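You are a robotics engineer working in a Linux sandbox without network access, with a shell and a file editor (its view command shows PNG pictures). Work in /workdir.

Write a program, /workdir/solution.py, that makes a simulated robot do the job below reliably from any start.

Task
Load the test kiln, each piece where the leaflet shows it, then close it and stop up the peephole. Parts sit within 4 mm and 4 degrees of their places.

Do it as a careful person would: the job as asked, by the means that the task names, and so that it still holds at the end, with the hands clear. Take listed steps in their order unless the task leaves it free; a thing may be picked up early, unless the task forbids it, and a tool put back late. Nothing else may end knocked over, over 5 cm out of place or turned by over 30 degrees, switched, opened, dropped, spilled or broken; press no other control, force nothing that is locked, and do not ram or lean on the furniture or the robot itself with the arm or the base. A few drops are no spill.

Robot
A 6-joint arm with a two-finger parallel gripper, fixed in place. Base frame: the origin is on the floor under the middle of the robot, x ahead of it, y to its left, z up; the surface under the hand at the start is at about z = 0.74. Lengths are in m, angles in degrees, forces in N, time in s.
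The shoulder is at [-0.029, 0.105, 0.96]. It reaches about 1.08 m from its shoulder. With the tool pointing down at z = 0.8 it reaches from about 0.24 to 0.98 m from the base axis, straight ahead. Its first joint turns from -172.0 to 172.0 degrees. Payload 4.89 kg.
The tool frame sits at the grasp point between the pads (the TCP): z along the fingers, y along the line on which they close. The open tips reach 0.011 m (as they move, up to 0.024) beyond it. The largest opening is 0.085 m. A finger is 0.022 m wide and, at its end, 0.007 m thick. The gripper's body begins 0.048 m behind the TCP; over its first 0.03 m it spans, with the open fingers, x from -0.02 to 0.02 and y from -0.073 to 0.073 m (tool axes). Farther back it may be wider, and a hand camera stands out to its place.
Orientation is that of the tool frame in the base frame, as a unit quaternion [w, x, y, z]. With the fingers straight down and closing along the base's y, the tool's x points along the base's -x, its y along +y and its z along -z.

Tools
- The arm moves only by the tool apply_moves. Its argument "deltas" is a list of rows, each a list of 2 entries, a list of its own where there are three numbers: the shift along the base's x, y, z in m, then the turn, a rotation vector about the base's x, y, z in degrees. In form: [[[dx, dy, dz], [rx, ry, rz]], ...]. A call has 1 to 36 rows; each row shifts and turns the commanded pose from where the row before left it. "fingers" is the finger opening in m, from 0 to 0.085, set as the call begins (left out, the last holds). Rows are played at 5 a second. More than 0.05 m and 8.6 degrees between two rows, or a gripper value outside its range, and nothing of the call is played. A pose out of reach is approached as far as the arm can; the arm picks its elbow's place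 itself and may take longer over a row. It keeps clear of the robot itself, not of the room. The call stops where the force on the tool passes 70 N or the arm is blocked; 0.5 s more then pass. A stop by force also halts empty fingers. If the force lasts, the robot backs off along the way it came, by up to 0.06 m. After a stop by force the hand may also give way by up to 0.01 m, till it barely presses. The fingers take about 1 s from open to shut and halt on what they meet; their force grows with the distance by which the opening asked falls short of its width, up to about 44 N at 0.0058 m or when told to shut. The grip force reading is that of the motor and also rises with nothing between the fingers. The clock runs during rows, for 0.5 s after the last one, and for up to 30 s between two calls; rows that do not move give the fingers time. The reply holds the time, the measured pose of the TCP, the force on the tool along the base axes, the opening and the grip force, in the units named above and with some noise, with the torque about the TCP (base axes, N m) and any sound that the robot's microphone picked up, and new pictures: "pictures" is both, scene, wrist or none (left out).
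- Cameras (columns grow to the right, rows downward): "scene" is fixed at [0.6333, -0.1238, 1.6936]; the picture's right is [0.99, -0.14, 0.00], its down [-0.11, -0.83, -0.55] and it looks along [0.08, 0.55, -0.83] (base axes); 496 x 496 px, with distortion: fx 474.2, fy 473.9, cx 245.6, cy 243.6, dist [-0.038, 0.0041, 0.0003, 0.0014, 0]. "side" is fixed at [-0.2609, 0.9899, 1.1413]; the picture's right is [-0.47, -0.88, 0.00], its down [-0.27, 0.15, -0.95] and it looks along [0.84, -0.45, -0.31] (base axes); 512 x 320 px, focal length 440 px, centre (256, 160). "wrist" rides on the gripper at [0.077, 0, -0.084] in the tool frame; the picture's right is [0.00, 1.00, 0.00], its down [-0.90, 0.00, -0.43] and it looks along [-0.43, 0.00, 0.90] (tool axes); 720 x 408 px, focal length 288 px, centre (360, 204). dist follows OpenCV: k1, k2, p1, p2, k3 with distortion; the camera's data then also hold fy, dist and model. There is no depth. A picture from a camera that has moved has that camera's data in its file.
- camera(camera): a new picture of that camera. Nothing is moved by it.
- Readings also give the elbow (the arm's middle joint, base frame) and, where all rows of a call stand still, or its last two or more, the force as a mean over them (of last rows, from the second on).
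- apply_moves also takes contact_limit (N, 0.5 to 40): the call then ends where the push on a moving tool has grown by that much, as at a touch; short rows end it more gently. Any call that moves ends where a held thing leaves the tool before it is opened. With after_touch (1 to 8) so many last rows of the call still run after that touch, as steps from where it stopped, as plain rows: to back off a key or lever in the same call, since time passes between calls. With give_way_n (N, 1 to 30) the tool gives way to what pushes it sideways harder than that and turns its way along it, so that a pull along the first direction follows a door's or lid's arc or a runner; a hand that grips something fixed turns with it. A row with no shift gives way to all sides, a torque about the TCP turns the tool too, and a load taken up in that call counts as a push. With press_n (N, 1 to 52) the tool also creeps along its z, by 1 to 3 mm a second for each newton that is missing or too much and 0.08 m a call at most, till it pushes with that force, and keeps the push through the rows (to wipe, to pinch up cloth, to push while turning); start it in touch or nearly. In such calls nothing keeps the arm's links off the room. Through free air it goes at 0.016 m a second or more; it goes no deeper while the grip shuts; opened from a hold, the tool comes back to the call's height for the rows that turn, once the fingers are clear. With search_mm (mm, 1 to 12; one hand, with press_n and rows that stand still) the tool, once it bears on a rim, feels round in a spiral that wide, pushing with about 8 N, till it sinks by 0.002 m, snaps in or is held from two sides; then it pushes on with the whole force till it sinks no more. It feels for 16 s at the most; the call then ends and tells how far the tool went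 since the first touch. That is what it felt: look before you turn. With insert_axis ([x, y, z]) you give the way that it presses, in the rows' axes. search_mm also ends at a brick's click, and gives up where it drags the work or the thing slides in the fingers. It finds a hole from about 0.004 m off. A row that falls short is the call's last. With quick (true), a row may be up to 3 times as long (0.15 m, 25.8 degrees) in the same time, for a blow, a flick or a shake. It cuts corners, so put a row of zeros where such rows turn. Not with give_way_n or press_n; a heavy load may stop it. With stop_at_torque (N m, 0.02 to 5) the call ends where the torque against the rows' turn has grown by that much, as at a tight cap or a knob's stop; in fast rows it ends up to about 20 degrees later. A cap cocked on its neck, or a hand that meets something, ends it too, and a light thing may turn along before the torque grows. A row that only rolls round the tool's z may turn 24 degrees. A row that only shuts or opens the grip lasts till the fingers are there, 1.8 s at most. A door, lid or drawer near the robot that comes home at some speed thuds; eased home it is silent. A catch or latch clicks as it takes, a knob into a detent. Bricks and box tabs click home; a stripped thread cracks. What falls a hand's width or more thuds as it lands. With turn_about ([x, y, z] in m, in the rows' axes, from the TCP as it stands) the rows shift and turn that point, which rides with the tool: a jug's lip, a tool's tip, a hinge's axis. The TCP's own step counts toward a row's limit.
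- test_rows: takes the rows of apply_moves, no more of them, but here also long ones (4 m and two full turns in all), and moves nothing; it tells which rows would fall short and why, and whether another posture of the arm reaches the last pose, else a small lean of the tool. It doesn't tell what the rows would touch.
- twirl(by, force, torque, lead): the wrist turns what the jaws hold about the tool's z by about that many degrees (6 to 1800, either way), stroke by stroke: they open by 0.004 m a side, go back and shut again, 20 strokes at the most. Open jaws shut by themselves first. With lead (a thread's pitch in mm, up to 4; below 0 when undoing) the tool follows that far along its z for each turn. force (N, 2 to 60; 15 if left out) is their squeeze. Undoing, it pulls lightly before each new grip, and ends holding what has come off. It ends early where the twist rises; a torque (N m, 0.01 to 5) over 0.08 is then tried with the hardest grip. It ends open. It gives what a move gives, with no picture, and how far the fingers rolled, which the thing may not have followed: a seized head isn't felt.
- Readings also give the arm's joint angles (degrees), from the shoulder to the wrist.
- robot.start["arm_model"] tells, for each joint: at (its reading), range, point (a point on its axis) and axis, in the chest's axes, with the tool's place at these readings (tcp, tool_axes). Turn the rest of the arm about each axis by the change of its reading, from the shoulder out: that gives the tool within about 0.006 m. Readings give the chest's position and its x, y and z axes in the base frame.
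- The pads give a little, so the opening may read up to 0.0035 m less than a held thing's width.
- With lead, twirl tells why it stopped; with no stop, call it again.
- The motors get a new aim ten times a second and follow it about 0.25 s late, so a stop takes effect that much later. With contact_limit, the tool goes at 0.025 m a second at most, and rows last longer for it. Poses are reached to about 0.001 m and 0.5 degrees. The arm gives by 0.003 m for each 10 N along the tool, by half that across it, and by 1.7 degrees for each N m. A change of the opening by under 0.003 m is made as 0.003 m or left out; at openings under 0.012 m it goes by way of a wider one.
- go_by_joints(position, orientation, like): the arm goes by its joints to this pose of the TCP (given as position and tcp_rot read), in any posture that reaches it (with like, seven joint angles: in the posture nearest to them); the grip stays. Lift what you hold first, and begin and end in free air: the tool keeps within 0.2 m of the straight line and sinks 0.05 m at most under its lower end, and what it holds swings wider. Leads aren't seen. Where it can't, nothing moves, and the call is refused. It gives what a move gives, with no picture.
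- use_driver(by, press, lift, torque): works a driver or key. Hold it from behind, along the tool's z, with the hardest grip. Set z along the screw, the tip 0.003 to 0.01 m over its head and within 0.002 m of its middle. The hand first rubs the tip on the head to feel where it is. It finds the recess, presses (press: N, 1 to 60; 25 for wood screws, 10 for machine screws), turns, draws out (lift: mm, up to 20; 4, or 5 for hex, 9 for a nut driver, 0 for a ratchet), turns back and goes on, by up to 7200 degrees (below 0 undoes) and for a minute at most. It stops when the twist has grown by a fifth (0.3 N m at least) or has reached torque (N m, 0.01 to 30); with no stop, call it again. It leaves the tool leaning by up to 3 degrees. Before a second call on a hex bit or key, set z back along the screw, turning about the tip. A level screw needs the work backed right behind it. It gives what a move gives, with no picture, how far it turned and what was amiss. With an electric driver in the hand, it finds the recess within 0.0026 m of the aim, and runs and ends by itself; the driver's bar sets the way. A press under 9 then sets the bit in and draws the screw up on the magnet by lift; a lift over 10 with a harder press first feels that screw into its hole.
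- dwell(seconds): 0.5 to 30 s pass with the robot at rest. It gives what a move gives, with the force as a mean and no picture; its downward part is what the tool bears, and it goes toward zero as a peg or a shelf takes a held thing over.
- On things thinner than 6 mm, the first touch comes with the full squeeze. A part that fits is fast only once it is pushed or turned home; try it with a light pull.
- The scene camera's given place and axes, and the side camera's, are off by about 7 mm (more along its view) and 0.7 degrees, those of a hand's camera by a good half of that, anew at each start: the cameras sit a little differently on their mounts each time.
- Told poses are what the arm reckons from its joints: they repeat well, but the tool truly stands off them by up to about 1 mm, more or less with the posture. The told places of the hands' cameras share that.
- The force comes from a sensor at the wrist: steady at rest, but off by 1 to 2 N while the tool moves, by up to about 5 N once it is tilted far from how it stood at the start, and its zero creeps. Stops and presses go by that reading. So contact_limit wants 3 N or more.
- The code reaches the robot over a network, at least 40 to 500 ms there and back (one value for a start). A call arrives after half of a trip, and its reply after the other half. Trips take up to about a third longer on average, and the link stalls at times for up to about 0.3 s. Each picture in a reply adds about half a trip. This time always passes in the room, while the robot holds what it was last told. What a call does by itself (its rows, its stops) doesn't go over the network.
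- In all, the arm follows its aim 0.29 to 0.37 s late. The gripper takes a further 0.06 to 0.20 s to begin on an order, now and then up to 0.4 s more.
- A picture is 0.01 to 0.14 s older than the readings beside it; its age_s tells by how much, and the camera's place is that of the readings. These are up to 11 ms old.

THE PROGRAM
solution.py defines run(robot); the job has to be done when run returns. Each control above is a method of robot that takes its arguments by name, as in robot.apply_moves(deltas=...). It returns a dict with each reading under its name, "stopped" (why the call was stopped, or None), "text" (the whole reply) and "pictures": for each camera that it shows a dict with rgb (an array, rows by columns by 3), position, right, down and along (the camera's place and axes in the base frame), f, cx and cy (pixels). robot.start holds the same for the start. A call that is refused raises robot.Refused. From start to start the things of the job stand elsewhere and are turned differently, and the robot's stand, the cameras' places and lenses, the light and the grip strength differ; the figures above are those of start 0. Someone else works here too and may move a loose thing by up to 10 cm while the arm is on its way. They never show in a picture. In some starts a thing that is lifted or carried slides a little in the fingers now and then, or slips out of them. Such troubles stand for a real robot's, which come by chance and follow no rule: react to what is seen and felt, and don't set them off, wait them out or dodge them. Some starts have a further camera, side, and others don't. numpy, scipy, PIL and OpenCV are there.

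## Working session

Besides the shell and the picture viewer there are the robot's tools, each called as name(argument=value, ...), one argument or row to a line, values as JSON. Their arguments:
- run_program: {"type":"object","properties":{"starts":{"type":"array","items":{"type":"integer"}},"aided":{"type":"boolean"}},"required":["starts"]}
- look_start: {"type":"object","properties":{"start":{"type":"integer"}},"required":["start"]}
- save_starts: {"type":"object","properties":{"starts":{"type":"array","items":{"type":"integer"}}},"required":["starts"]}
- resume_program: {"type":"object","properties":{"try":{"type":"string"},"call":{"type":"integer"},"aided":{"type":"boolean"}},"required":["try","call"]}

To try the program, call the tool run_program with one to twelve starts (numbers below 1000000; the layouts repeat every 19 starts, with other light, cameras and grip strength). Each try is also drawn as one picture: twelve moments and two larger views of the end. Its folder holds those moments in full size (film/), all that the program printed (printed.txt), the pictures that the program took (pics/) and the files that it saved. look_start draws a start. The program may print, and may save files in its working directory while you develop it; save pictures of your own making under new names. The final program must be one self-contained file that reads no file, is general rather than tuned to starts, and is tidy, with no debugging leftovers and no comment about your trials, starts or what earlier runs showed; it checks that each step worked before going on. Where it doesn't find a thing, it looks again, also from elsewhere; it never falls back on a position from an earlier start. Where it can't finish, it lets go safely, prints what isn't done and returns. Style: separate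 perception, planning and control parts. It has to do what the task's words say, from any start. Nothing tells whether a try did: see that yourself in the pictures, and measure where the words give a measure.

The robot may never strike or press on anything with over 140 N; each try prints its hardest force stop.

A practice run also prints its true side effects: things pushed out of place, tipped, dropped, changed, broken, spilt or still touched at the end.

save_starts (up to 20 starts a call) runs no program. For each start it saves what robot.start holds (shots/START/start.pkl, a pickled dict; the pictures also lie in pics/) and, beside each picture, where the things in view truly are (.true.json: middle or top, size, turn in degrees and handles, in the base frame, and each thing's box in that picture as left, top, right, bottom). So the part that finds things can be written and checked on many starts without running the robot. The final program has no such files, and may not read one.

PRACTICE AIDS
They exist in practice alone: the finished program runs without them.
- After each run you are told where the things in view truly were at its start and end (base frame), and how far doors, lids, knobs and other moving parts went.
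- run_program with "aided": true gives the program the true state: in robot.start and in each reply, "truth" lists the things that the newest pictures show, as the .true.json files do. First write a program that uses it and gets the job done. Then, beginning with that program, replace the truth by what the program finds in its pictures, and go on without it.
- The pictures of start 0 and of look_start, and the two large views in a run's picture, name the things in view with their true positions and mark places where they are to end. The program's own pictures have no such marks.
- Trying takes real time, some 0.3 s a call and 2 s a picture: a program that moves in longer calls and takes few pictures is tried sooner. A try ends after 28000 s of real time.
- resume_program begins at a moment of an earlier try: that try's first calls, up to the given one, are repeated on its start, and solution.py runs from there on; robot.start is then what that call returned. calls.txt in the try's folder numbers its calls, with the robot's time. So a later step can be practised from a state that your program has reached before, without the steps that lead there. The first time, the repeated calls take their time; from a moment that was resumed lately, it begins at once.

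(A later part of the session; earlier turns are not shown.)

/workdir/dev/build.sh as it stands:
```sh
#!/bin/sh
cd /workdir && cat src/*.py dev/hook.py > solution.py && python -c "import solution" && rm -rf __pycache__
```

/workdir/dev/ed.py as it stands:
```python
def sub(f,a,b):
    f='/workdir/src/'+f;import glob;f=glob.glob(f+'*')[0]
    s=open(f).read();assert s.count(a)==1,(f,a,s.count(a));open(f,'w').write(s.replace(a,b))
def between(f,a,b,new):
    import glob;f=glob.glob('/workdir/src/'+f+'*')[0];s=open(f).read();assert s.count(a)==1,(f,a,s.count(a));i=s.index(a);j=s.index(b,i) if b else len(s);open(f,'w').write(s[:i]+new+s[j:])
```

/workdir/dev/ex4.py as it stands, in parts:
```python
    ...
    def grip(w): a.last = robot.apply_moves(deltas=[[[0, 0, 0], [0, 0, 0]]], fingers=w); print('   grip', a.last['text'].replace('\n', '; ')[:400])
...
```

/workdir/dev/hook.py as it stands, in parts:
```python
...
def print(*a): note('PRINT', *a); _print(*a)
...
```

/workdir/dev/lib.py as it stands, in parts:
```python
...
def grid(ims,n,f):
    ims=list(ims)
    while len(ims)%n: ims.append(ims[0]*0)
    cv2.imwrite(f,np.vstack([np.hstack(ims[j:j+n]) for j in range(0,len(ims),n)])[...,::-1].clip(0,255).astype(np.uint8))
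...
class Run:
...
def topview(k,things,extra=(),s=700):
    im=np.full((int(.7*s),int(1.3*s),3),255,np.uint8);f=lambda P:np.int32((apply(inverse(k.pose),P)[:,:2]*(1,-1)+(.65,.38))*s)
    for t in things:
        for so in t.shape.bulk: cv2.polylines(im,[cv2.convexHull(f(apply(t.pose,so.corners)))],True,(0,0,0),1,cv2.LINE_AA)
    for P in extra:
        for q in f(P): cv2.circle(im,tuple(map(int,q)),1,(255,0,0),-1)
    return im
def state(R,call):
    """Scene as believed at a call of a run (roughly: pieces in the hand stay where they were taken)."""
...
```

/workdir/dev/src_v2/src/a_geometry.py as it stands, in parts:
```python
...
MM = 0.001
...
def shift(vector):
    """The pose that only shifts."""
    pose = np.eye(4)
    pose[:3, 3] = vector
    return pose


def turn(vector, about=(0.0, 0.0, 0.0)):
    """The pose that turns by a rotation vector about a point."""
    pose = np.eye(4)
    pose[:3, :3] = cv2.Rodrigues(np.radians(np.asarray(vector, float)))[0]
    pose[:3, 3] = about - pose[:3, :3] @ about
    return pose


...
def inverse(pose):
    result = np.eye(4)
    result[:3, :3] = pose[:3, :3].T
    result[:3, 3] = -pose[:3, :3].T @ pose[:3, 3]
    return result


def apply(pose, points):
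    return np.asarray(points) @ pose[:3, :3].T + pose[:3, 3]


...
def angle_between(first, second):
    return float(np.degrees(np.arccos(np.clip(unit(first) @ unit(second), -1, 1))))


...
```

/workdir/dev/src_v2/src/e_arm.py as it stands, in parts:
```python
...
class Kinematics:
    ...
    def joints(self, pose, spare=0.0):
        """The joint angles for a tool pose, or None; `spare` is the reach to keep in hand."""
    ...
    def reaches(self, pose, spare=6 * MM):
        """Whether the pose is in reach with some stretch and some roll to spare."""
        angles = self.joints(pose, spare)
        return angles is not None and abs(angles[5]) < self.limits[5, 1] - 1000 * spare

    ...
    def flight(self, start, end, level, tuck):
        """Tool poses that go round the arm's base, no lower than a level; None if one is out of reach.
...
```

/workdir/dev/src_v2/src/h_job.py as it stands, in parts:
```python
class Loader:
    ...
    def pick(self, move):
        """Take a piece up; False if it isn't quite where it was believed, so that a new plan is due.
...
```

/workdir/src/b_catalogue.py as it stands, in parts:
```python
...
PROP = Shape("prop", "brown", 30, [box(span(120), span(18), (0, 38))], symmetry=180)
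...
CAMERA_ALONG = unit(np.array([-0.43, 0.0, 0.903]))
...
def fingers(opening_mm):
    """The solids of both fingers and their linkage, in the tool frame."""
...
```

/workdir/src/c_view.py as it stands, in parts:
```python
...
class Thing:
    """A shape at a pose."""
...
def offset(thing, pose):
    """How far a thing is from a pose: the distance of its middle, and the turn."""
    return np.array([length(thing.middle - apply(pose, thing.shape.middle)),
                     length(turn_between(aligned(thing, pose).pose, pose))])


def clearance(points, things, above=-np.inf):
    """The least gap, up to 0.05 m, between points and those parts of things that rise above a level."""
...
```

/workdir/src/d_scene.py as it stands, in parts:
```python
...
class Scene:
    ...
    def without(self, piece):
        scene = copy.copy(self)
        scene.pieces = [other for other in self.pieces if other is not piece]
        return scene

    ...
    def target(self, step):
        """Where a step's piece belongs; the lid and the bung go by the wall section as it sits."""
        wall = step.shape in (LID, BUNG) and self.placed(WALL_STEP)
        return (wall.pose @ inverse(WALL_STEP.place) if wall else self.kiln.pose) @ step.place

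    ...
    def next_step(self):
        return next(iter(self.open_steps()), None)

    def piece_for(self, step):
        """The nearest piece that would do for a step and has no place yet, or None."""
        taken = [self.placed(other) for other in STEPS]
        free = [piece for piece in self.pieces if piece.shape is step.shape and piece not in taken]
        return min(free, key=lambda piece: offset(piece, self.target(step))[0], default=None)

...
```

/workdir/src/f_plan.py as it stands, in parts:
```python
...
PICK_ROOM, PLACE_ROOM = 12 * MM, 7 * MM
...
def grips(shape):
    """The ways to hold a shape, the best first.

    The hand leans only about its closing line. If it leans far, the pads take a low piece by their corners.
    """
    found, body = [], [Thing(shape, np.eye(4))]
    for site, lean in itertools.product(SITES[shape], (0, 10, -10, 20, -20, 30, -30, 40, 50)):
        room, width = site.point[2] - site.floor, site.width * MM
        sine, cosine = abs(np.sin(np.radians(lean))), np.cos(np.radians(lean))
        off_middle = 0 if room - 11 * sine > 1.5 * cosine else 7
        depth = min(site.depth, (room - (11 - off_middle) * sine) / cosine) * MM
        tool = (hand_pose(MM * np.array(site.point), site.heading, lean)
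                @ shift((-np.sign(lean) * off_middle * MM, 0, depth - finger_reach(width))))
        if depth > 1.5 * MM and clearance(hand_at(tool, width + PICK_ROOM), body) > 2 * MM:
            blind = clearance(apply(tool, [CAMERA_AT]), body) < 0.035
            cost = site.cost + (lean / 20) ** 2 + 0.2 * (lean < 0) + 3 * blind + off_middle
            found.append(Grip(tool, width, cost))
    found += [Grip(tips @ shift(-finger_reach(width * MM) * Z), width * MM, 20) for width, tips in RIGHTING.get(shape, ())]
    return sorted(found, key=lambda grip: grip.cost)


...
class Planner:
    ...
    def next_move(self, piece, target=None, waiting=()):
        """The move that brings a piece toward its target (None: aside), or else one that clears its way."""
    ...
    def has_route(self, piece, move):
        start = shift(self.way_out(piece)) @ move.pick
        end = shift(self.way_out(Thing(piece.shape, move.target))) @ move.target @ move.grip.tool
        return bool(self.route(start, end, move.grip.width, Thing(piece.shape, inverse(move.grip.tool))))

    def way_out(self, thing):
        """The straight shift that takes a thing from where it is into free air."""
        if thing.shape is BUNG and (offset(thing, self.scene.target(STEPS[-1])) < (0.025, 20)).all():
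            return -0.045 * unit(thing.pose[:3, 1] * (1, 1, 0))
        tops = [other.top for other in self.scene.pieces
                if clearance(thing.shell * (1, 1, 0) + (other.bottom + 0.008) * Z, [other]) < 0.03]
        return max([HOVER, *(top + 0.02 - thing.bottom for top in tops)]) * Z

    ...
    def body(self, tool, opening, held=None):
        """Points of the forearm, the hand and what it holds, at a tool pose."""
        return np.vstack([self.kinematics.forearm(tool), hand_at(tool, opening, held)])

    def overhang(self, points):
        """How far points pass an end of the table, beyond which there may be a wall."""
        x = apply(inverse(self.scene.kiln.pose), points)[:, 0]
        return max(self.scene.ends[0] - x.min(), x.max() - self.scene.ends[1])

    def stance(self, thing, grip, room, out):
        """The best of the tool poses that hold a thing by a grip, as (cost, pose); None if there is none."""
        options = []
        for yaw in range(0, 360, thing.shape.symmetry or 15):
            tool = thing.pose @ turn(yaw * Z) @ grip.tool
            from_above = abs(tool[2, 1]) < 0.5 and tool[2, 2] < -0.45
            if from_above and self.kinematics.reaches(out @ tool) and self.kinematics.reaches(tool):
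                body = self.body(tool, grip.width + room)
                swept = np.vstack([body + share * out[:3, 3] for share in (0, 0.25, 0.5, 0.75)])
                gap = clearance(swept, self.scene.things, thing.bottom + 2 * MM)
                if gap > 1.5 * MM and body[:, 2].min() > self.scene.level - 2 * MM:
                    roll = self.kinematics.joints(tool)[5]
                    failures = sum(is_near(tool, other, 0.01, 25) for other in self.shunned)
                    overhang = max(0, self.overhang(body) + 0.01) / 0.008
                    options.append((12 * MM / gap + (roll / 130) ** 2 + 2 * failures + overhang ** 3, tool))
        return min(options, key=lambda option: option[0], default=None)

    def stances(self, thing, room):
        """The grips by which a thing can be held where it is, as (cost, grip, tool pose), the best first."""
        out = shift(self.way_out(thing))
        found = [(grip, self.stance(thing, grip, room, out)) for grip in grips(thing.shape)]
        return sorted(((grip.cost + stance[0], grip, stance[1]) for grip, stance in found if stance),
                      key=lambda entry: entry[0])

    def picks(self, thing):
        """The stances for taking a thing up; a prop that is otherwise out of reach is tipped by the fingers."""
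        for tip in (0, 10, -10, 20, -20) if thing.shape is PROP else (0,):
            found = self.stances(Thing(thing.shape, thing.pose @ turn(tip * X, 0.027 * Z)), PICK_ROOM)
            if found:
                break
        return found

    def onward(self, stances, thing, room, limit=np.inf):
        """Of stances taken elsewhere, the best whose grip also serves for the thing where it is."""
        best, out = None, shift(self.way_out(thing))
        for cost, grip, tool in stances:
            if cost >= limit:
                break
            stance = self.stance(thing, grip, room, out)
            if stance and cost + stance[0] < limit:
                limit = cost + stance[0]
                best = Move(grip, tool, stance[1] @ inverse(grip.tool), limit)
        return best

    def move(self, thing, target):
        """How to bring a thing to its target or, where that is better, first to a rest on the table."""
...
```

```bash
cd /workdir && python - <<'E'
exec(open('/workdir/dev/ed.py').read())
sub('f','''            from_above = abs(tool[2, 1]) < 0.5 and tool[2, 2] < -0.45
''','''            from_above = abs(tool[2, 1]) < 0.5 and tool[2, 2] < -0.45 and tool[2, :3] @ CAMERA_ALONG < -0.12
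''')
between('f','    def picks(self, thing):','    def onward(','''    def picks(self, thing):
        """The stances for taking a thing up, the best first.

        A fallen prop may be taken from either side; one that is out of reach is tipped by the fingers.
        """
        if thing.shape is not PROP:
            return self.stances(thing, PICK_ROOM)
        for tip in (0, 10, -10, 20, -20):
            poses = [thing.pose @ turn(flip * X, PROP.middle) @ turn(tip * X, 0.027 * Z) for flip in (0, 180)]
            found = [stance for pose in poses for stance in self.stances(Thing(PROP, pose), PICK_ROOM)]
            if found:
                break
        return sorted(found, key=lambda entry: entry[0])

''')
E
cat > dev/t56.py <<'E'
exec(open('/workdir/dev/lib.py').read())
for run,call in (('034_start228',94),('034_start228',114),('034_start224',100),('034_start225',150)):
    R=Run(run);sc,P,_=state(R,call);st=sc.next_step();p=sc.piece_for(st);T=sc.target(st)
    t0=time.time();m=P.next_move(p,T)
    print(run,call,st.shape.name,(apply(inverse(sc.kiln.pose),p.middle)/MM).round(),len(P.without(p).picks(p)),m and (m.piece.shape.name,round(m.cost,1),m.grip.cost,round(angle_between(m.pick[:3,2],-Z)),round(angle_between(m.pick[:3,:3]@CAMERA_ALONG,-Z))),round(time.time()-t0,1))
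    if call==100: grid([topview(sc.kiln,sc.things)],1,'/workdir/view/a.png')
E
export OMP_NUM_THREADS=1 OPENBLAS_NUM_THREADS=1; python dev/t56.py | head; sed -n '/toppled/,$p' runs/034_start225/notes.txt | sed -n '16,75p' | cut -c1-130
```

```text
034_start228 94 prop [-247. -118.   60.] 24 None 11.0
034_start228 114 prop [-248. -118.   60.] 24 None 11.1
034_start224 100 prop [-466.   38.   19.] 33 ('prop', np.float64(2.6), 0.25, 10, 35) 1.0
034_start225 150 prop [-412.   14.    9.] 2 ('prop', np.float64(2010.6), 20, 36, 61) 4.4
104 p31 hold prop 0.84 0.84
107 p31 touch 0.3 [2.2, 1.1, 1.5] 17.9 [-0.2  0.4  0.3]
111 p32 sight prop 0.82 [0.0007 0.0361]
111 p32 placed prop [0.7 0. ]
111 p32 move prop 2.6 0.0 [ 58.  60.  53. 113.  90. -79.] 
113 p33 sight prop 0.91 [0.0006 0.0497]
117 p33 grip 17.9 19.9 [0.4, 0.0, 0.4] [-0.2  0.2 -0.6]
118 p34 hold prop 0.58 0.9 [-0.1  0.4 -0.1] [-0.  -0.1  0.1] 
123 p34 PRINT prop: toppled for practice
127 p36 found prop 0.9 [-0.414  0.013  0.009] 90
131 p38 doubt? prop 2 0.9 [0.0012 0.1596]
131 p38 doubt? yellow dish 2 0.75 [0. 0.]
131 p38 doubt? pink dish 2 0.73 [0.0011 0.    ]
131 p38 move prop 2283.2 20 [ 69.  76.  29. 103. 126. 111.] relay
134 p39 sight prop 0.88 [0.0018 0.0337]
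138 p39 grip 40.0 21.0 [-0.8, -0.7, 8.5] [-0.8 -0.3  2.9]
139 p40 hold prop 0.27 0.45 [ 0.1 -0.2 -1.5] [ 0.2 -0.9 -0.2] 
143 p40 move prop 2174.1 20 [ 69.  76.  29. 103. 126. 111.] relay
146 p41 sight prop 0.88 [0.0004 0.2739]
150 p41 grip 40.0 21.1 [1.1, 1.3, 3.2] [0.4 0.3 3. ]
151 p42 hold prop 0.28 0.43 [ 0.1 -0.3 -1.2] [ 0.1 -0.2 -0.1] 
154 p43 hold prop 0.2 0.77 [1.5 8.5 4.5] [  0.3   2.4 -10.2] SLID
157 p43 touch -1.0 [4.8, 1.0, 3.3] 40.0 [-1.   0.1 -0. ]
161 p44 sight prop 0.88 [0.0171 2.9861]
161 p44 move prop 4.4 2.5 [ 36.  51. 123. 233.  99.   5.] 
163 p45 sight prop 0.8 [3.3000e-03 5.9269e+00]
164 p45 move prop 4.5 2.5 [ 38.  51. 121. 230. 106.  10.] 
166 p46 sight prop 0.49 [0.0161 0.1994]
167 p46 PRINT prop: the prop is not where it was
171 p48 found prop 0.75 [-0.104 -0.15   0.06 ] 90
175 p50 doubt? prop 2 0.9 [0.0011 0.1629]
175 p50 doubt? yellow dish 2 0.77 [0. 0.]
175 p50 doubt? pink dish 2 0.74 [0.0011 0.    ]
175 p50 move prop 6.3 4.0 [30. 68. 34. 52. 86.  3.] 
177 p51 sight prop 0.75 [4.0000e-04 1.1916e+00]
181 p51 grip 17.9 19.6 [2.1, -1.1, 0.5] [0.5 0.5 0.5]
182 p52 hold prop 0.22 0.83 [-0.2  0.3  0.8] [0.5 0.4 0. ] 
185 p53 hold prop 0.85 0.85
188 p53 touch 1.1 [3.0, 1.6, 2.1] 17.9 [0.2 0.5 1.1]
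192 p54 sight prop 0.91 [0.0008 0.2502]
192 p54 placed prop [0.8 0.3]
196 p56 doubt? prop 2 0.82 [0. 0.]
196 p56 doubt? prop 2 0.9 [0.0009 0.1446]
196 p56 doubt? yellow dish 2 0.77 [0. 0.]
196 p56 doubt? pink dish 2 0.57 [0. 0.]
196 p56 move shelf 1.1 0.0 [ 39.  68.  38. 107.  90.  27.] 
198 p57 sight shelf 0.94 [0.0015 0.0044]
204 p57 PRINT shelf: the fingers met something
208 p59 found shelf 0.86 [-0.171  0.01   0.005] 0
212 p61 doubt? prop 2 0.84 [0. 0.]
212 p61 doubt? prop 2 0.91 [0.0011 0.0834]
212 p61 doubt? yellow dish 2 0.74 [0. 0.]
212 p61 doubt? pink dish 2 0.6 [0. 0.]
212 p61 move shelf 1.1 0.0 [ 39.  58.  60. 118.  90.  27.] 
214 p62 sight shelf 0.93 [0.0015 0.0779]
218 p62 grip 51.8 18.6 [-0.1, -0.6, 0.4] [ 0.4 -0.5 -0.2]
219 p63 hold shelf 0.64 0.8 [-0.1  0.4 -0.4] [ 0.2  0.2 -0.1] 
222 p64 hold shelf 0.65 0.65
225 p64 touch -0.1 [-0.2, -1.1, 0.7] 51.8 [-0.1 -0.  -0.1]
229 p65 sight shelf 0.85 [0.0012 0.01  ]
```

View /workdir/view/a.png

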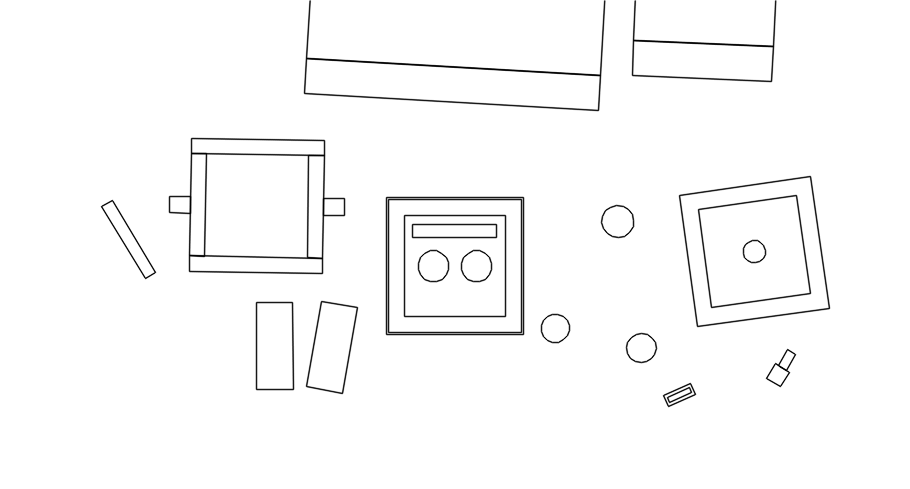

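```bash
cd /workdir && cat > dev/t56.py <<'E'
exec(open('/workdir/dev/lib.py').read())
R=Run('034_start228');sc,P,_=state(R,114);st=sc.next_step();p=sc.piece_for(st);T=sc.target(st);Q=P.without(p);K=P.kinematics
for c,g,t in Q.picks(p)[:8]: print(round(c,1),g.cost,K.joints(t).round(),round(angle_between(t[:3,2],-Z)),round(angle_between(t[:3,:3]@CAMERA_ALONG,-Z)))
for i in range(4):
    m=Q.move(p,T)
    if not m: print('none');break
    print(round(m.cost,1),m.grip.cost,K.joints(m.pick).round(),K.joints(m.target@m.grip.tool).round(),Q.has_route(p,m),offset(Thing(PROP,m.target),T).round(3))
    start = shift(Q.way_out(p)) @ m.pick; end = shift(Q.way_out(Thing(PROP, m.target))) @ m.target @ m.grip.tool;h=Thing(PROP,inverse(m.grip.tool))
    for rise in (0,.08,.2):
        F=K.flight(start,end,start[2,3]+rise,0);print('  ',rise,F and (round(min(clearance(Q.body(f,.018,h),Q.scene.things) for f in F),3),round(max(Q.overhang(Q.body(f,.018,h)) for f in F),3)))
    Q.shunned+=[m.pick,m.target@m.grip.tool]
E
export OMP_NUM_THREADS=1 OPENBLAS_NUM_THREADS=1; python dev/t56.py | head -40
```

```text
20.4 20 [ 36.  45.  80. 100.  39.  60.] 55 30
20.4 20 [ 36.  45.  80. 100.  39.  60.] 55 30
20.4 20 [ 36.  46.  80. 101.  39.  60.] 55 30
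20.4 20 [ 36.  46.  80. 101.  39.  60.] 55 30
20.5 20 [ 70.  54.  65.  98. 142. -64.] 55 30
20.5 20 [ 70.  54.  65.  98. 142. -64.] 55 30
20.5 20 [ 70.  53.  64.  97. 142. -64.] 55 30
20.5 20 [ 70.  53.  64.  97. 142. -64.] 55 30
none
```

```bash
cd /workdir && cat > dev/t56.py <<'E'
exec(open('/workdir/dev/lib.py').read())
R=Run('034_start228');sc,P,_=state(R,114);st=sc.next_step();p=sc.piece_for(st);T=sc.target(st);Q=P.without(p);K=P.kinematics
print(p.pose.round(2))
for flip in (0,180):
  pose=p.pose@turn(flip*X,PROP.middle)
  for g in grips(PROP):
    if g.width>.02 or abs(g.tool[0,3])>.025: continue
    for yaw in (0,180):
        t=pose@turn(yaw*Z)@g.tool
        if t[2,2]<-.45:
            j=K.joints(t);print(flip,round(g.cost,1),round(angle_between(t[:3,2],-Z)),round(angle_between(t[:3,:3]@CAMERA_ALONG,-Z)),j if j is None else j.round(),K.reaches(t),K.reaches(shift(.07*Z)@t),j is not None and round(clearance(Q.body(t,.03),Q.scene.things),3))
E
export OMP_NUM_THREADS=1 OPENBLAS_NUM_THREADS=1; python dev/t56.py | head -40
```

```text
[[-0.   -0.81  0.59  0.37]
 [-0.    0.59  0.81  0.64]
 [-1.    0.   -0.    0.8 ]
 [ 0.    0.    0.    1.  ]]
0 2.2 60 35 None False False False
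0 2.5 60 85 None False False False
0 3.9 60 35 None False False False
0 4.0 50 25 None False False False
0 4.1 60 85 None False False False
0 5.7 50 25 None False False False
0 6.2 40 15 [53. 81.  4. 45. 91. -1.] False False 0.026
0 7.9 40 15 [53. 80.  9. 49. 91. -1.] False False 0.015
180 2.2 60 35 None False False False
180 2.5 60 85 [ 52.  52. 113. 225.  88.  -1.] True True 0.037
180 3.9 60 35 None False False False
180 4.0 50 25 None False False False
180 4.1 60 85 [ 52.  55. 112. 227.  88.  -1.] True True 0.017
180 5.7 50 25 None False False False
180 6.2 40 15 None False False False
180 7.9 40 15 None False False False
```

```bash
cd /workdir && python - <<'E'
exec(open('/workdir/dev/ed.py').read())
sub('f','(0, 10, -10, 20, -20, 30, -30, 40, 50)):','range(-50, 51, 10)):')
E
export OMP_NUM_THREADS=1 OPENBLAS_NUM_THREADS=1; cat dev/t33.py | head -50; (timeout 500 python dev/t53.py 1 30 > /tmp/a.txt 2>&1 &  timeout 500 python dev/t53.py 2 30 > /tmp/b.txt 2>&1; wait); cat /tmp/a.txt /tmp/b.txt | grep -c . ; cat /tmp/a.txt /tmp/b.txt | grep 'NO\|LOOP\|Error' | cut -c1-150 | head -20
```

```text
# offline planner on the surveyed scene of each layout
exec(open('/workdir/dev/lib.py').read())
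RUNS={}
for d in sorted(glob.glob('/workdir/runs/01[56]_start*')+glob.glob('/workdir/runs/023_start*')): RUNS[int(d.split('start')[1])%19]=d.split('/')[-1]
def layout(n):
    R=Run(RUNS[n]);sc=Scene(R.scene[0]);sc.pieces=true_things(n);sc.cards=[t for t in R.scene if t.shape in(LEAFLET,PLAN_CARD)]
    c=np.vstack([t.corners for t in (sc.kiln,*sc.pieces)]);c=apply(inverse(sc.kiln.pose),c)[:,:2];sc.worktop=c.min(0),c.max(0);sc.ends=(-.596,.596)
    return sc,Planner(Kinematics(R.start),sc),quat_pose(R.start)
def step(sc,P,st,here):
    out=''
    for i in range(10):
        if sc.placed(st): return out,here
        t1=time.time();m=P.next_move(sc.piece_for(st),sc.target(st))
        if m is None: return out+' NONE',None
        t=m.piece;Q=P.without(t);held=Thing(t.shape,inverse(m.grip.tool));e=Thing(t.shape,m.target)
        a,b=shift(Q.way_out(t))@m.pick,shift(Q.way_out(e))@m.target@m.grip.tool
        r0=P.route(here,a,m.grip.width+PICK_ROOM);r=Q.route(a,b,m.grip.width,held);here=b
        if r0 is None or r is None: return out+' NOROUTE',None
        def right(p,h): return apply(inverse(sc.kiln.pose),np.vstack([hand_at(p,m.grip.width+PICK_ROOM,h),P.kinematics.forearm(p)]))[:,0].max()-.596
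        o=max(max(right(p,None) for p in r0),max(right(p,held) for p in r))
        if m.cost>6 or i or o>-.01 or t.shape is not st.shape: out+=' %sc%.1f g%.1f%s(%.0fs)'%('' if t.shape is st.shape else '['+t.shape.name+']',m.cost,m.grip.cost,' o%.0f'%(o/MM) if o>-.01 else '',time.time()-t1)
        sc.replace(t,e)
    return out+' LOOP',None
def play(sc,P,here):
    out=''
    while here is not None and (st:=sc.next_step()):
        o,here=step(sc,P,st,here)
        if o: out+=' | '+st.shape.name[:4]+o
    return out
if __name__=='__main__' and sys.argv[0].endswith('t33.py'):
  for n in map(int,sys.argv[1:]):
    t0=time.time();o=play(*layout(n));print(n,round(time.time()-t0),o,flush=True)
60
```

```bash
cd /workdir && export OMP_NUM_THREADS=1 OPENBLAS_NUM_THREADS=1; head -8 /tmp/a.txt | cut -c1-140; cat dev/t34.py | head -30; (timeout 560 python dev/t33.py 0 1 2 3 4 5 6 7 8 9 > /tmp/a.txt 2>&1 &  timeout 560 python dev/t33.py 10 11 12 13 14 15 16 17 18 > /tmp/b.txt 2>&1; wait); cat /tmp/a.txt /tmp/b.txt | cut -c1-200 | head -20
```

```text
8 prop [-358.  -57.    9.] 0 9  c31.0 g20.0(9s) c4.2 g2.2(1s)
2 prop [-122.  -66.   60.] 1 1 
12 cone pack [180.  -4.   9.] 2 0  c21.7 g20.0(0s)
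16 prop [-154.  -22.   60.] 3 1 
16 prop [-338.  -84.   60.] 4 1 
7 cone pack [ 401. -141.    9.] 5 0  c21.2 g20.0(0s)
7 prop [-302. -173.    9.] 6 10  c32.4 g20.0(9s) c4.4 g2.2(1s)
2 prop [-334.   30.   60.] 7 1 
# pieces shoved to random places up to 10 cm away: is there a plan, and how near the wall does it go?
exec(open('/workdir/dev/t33.py').read())
rng=np.random.default_rng(int(sys.argv[1]));T=time.time();cnt=Counter()
while time.time()-T<float(sys.argv[2]):
    n=rng.integers(19);sc,P,here=layout(n);k=rng.integers(13)
    for st in STEPS[:k]: sc.replace(sc.piece_for(st),Thing(st.shape,sc.target(st)))
    st=STEPS[k];p=sc.piece_for(st);a=rng.uniform(0,360)
    q=p.moved(shift(apply(turn(a*Z),rng.uniform(.05,.1)*X))@turn(rng.uniform(-20,20)*Z,p.middle))
    c=apply(inverse(sc.kiln.pose),q.corners)
    if abs(c[:,0]).max()>.59 or c[:,1].min()<-.215 or clearance(q.shell,sc.without(p).things)<.008: continue
    if len(sys.argv)>3 and c[:,0].max()<.53: continue
    sc.replace(p,q);o,here=step(sc,P,st,here);cnt[here is None]+=1
    if here is None or ' o' in o and ' o-' not in o: print(n,st.shape.name,apply(inverse(sc.kiln.pose),q.middle)[:2].round(3),round(length(q.middle[:2]-P.kinematics.hub[:2]),2),o,flush=True)
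print(cnt)
0 24  | wall c8.7 g7.0(4s)
1 21  | prop c8.1 g3.3(1s) | bung c12.7 g3.0(4s) c3.7 g0.2(1s)
2 18  | wall c11.2 g9.0(1s)
3 28  | wall c12.4 g5.2(9s) c1.9 g0.2(2s)
4 18 
5 19 
6 19  | bung c7.4 g2.2(1s)
7 24 
8 24  | wall c11.7 g2.5(6s) c1.7 g0.0(2s)
9 18  | wall c6.9 g5.2(1s)
10 22  | prop c7.4 g2.2(2s)
11 24  | prop c7.3 g1.9(2s)
12 22 
13 19 
14 22  | blue c1.3 g0.2 o-6(2s)
15 17 
16 23  | wall c11.2 g9.0(1s) | bung c9.5 g0.0(6s) c4.4 g0.2(1s)
17 21 
18 27  | bung c9.9 g0.2(6s) c4.1 g0.2(1s)
```

```bash
cd /workdir && export OMP_NUM_THREADS=1 OPENBLAS_NUM_THREADS=1; (timeout 560 python dev/t34.py 11 420 > /tmp/a.txt 2>&1 &  timeout 560 python dev/t34.py 12 420 > /tmp/b.txt 2>&1; wait); cat /tmp/a.txt /tmp/b.txt | cut -c1-200 | head -30; sh dev/build.sh; cp solution.py dev/solution_035.py; rm -rf dev/src_v3; cp -r src dev/src_v3
```

```text
2 wall section [-0.353  0.236] 1.1  NONE
16 cone pack [0.547 0.027] 1.07  NONE
Counter({False: 226, True: 2})
1 bung [0.113 0.137] 0.95  NONE
9 prop [-0.285  0.03 ] 0.9  NONE
Counter({False: 242, True: 2})
```

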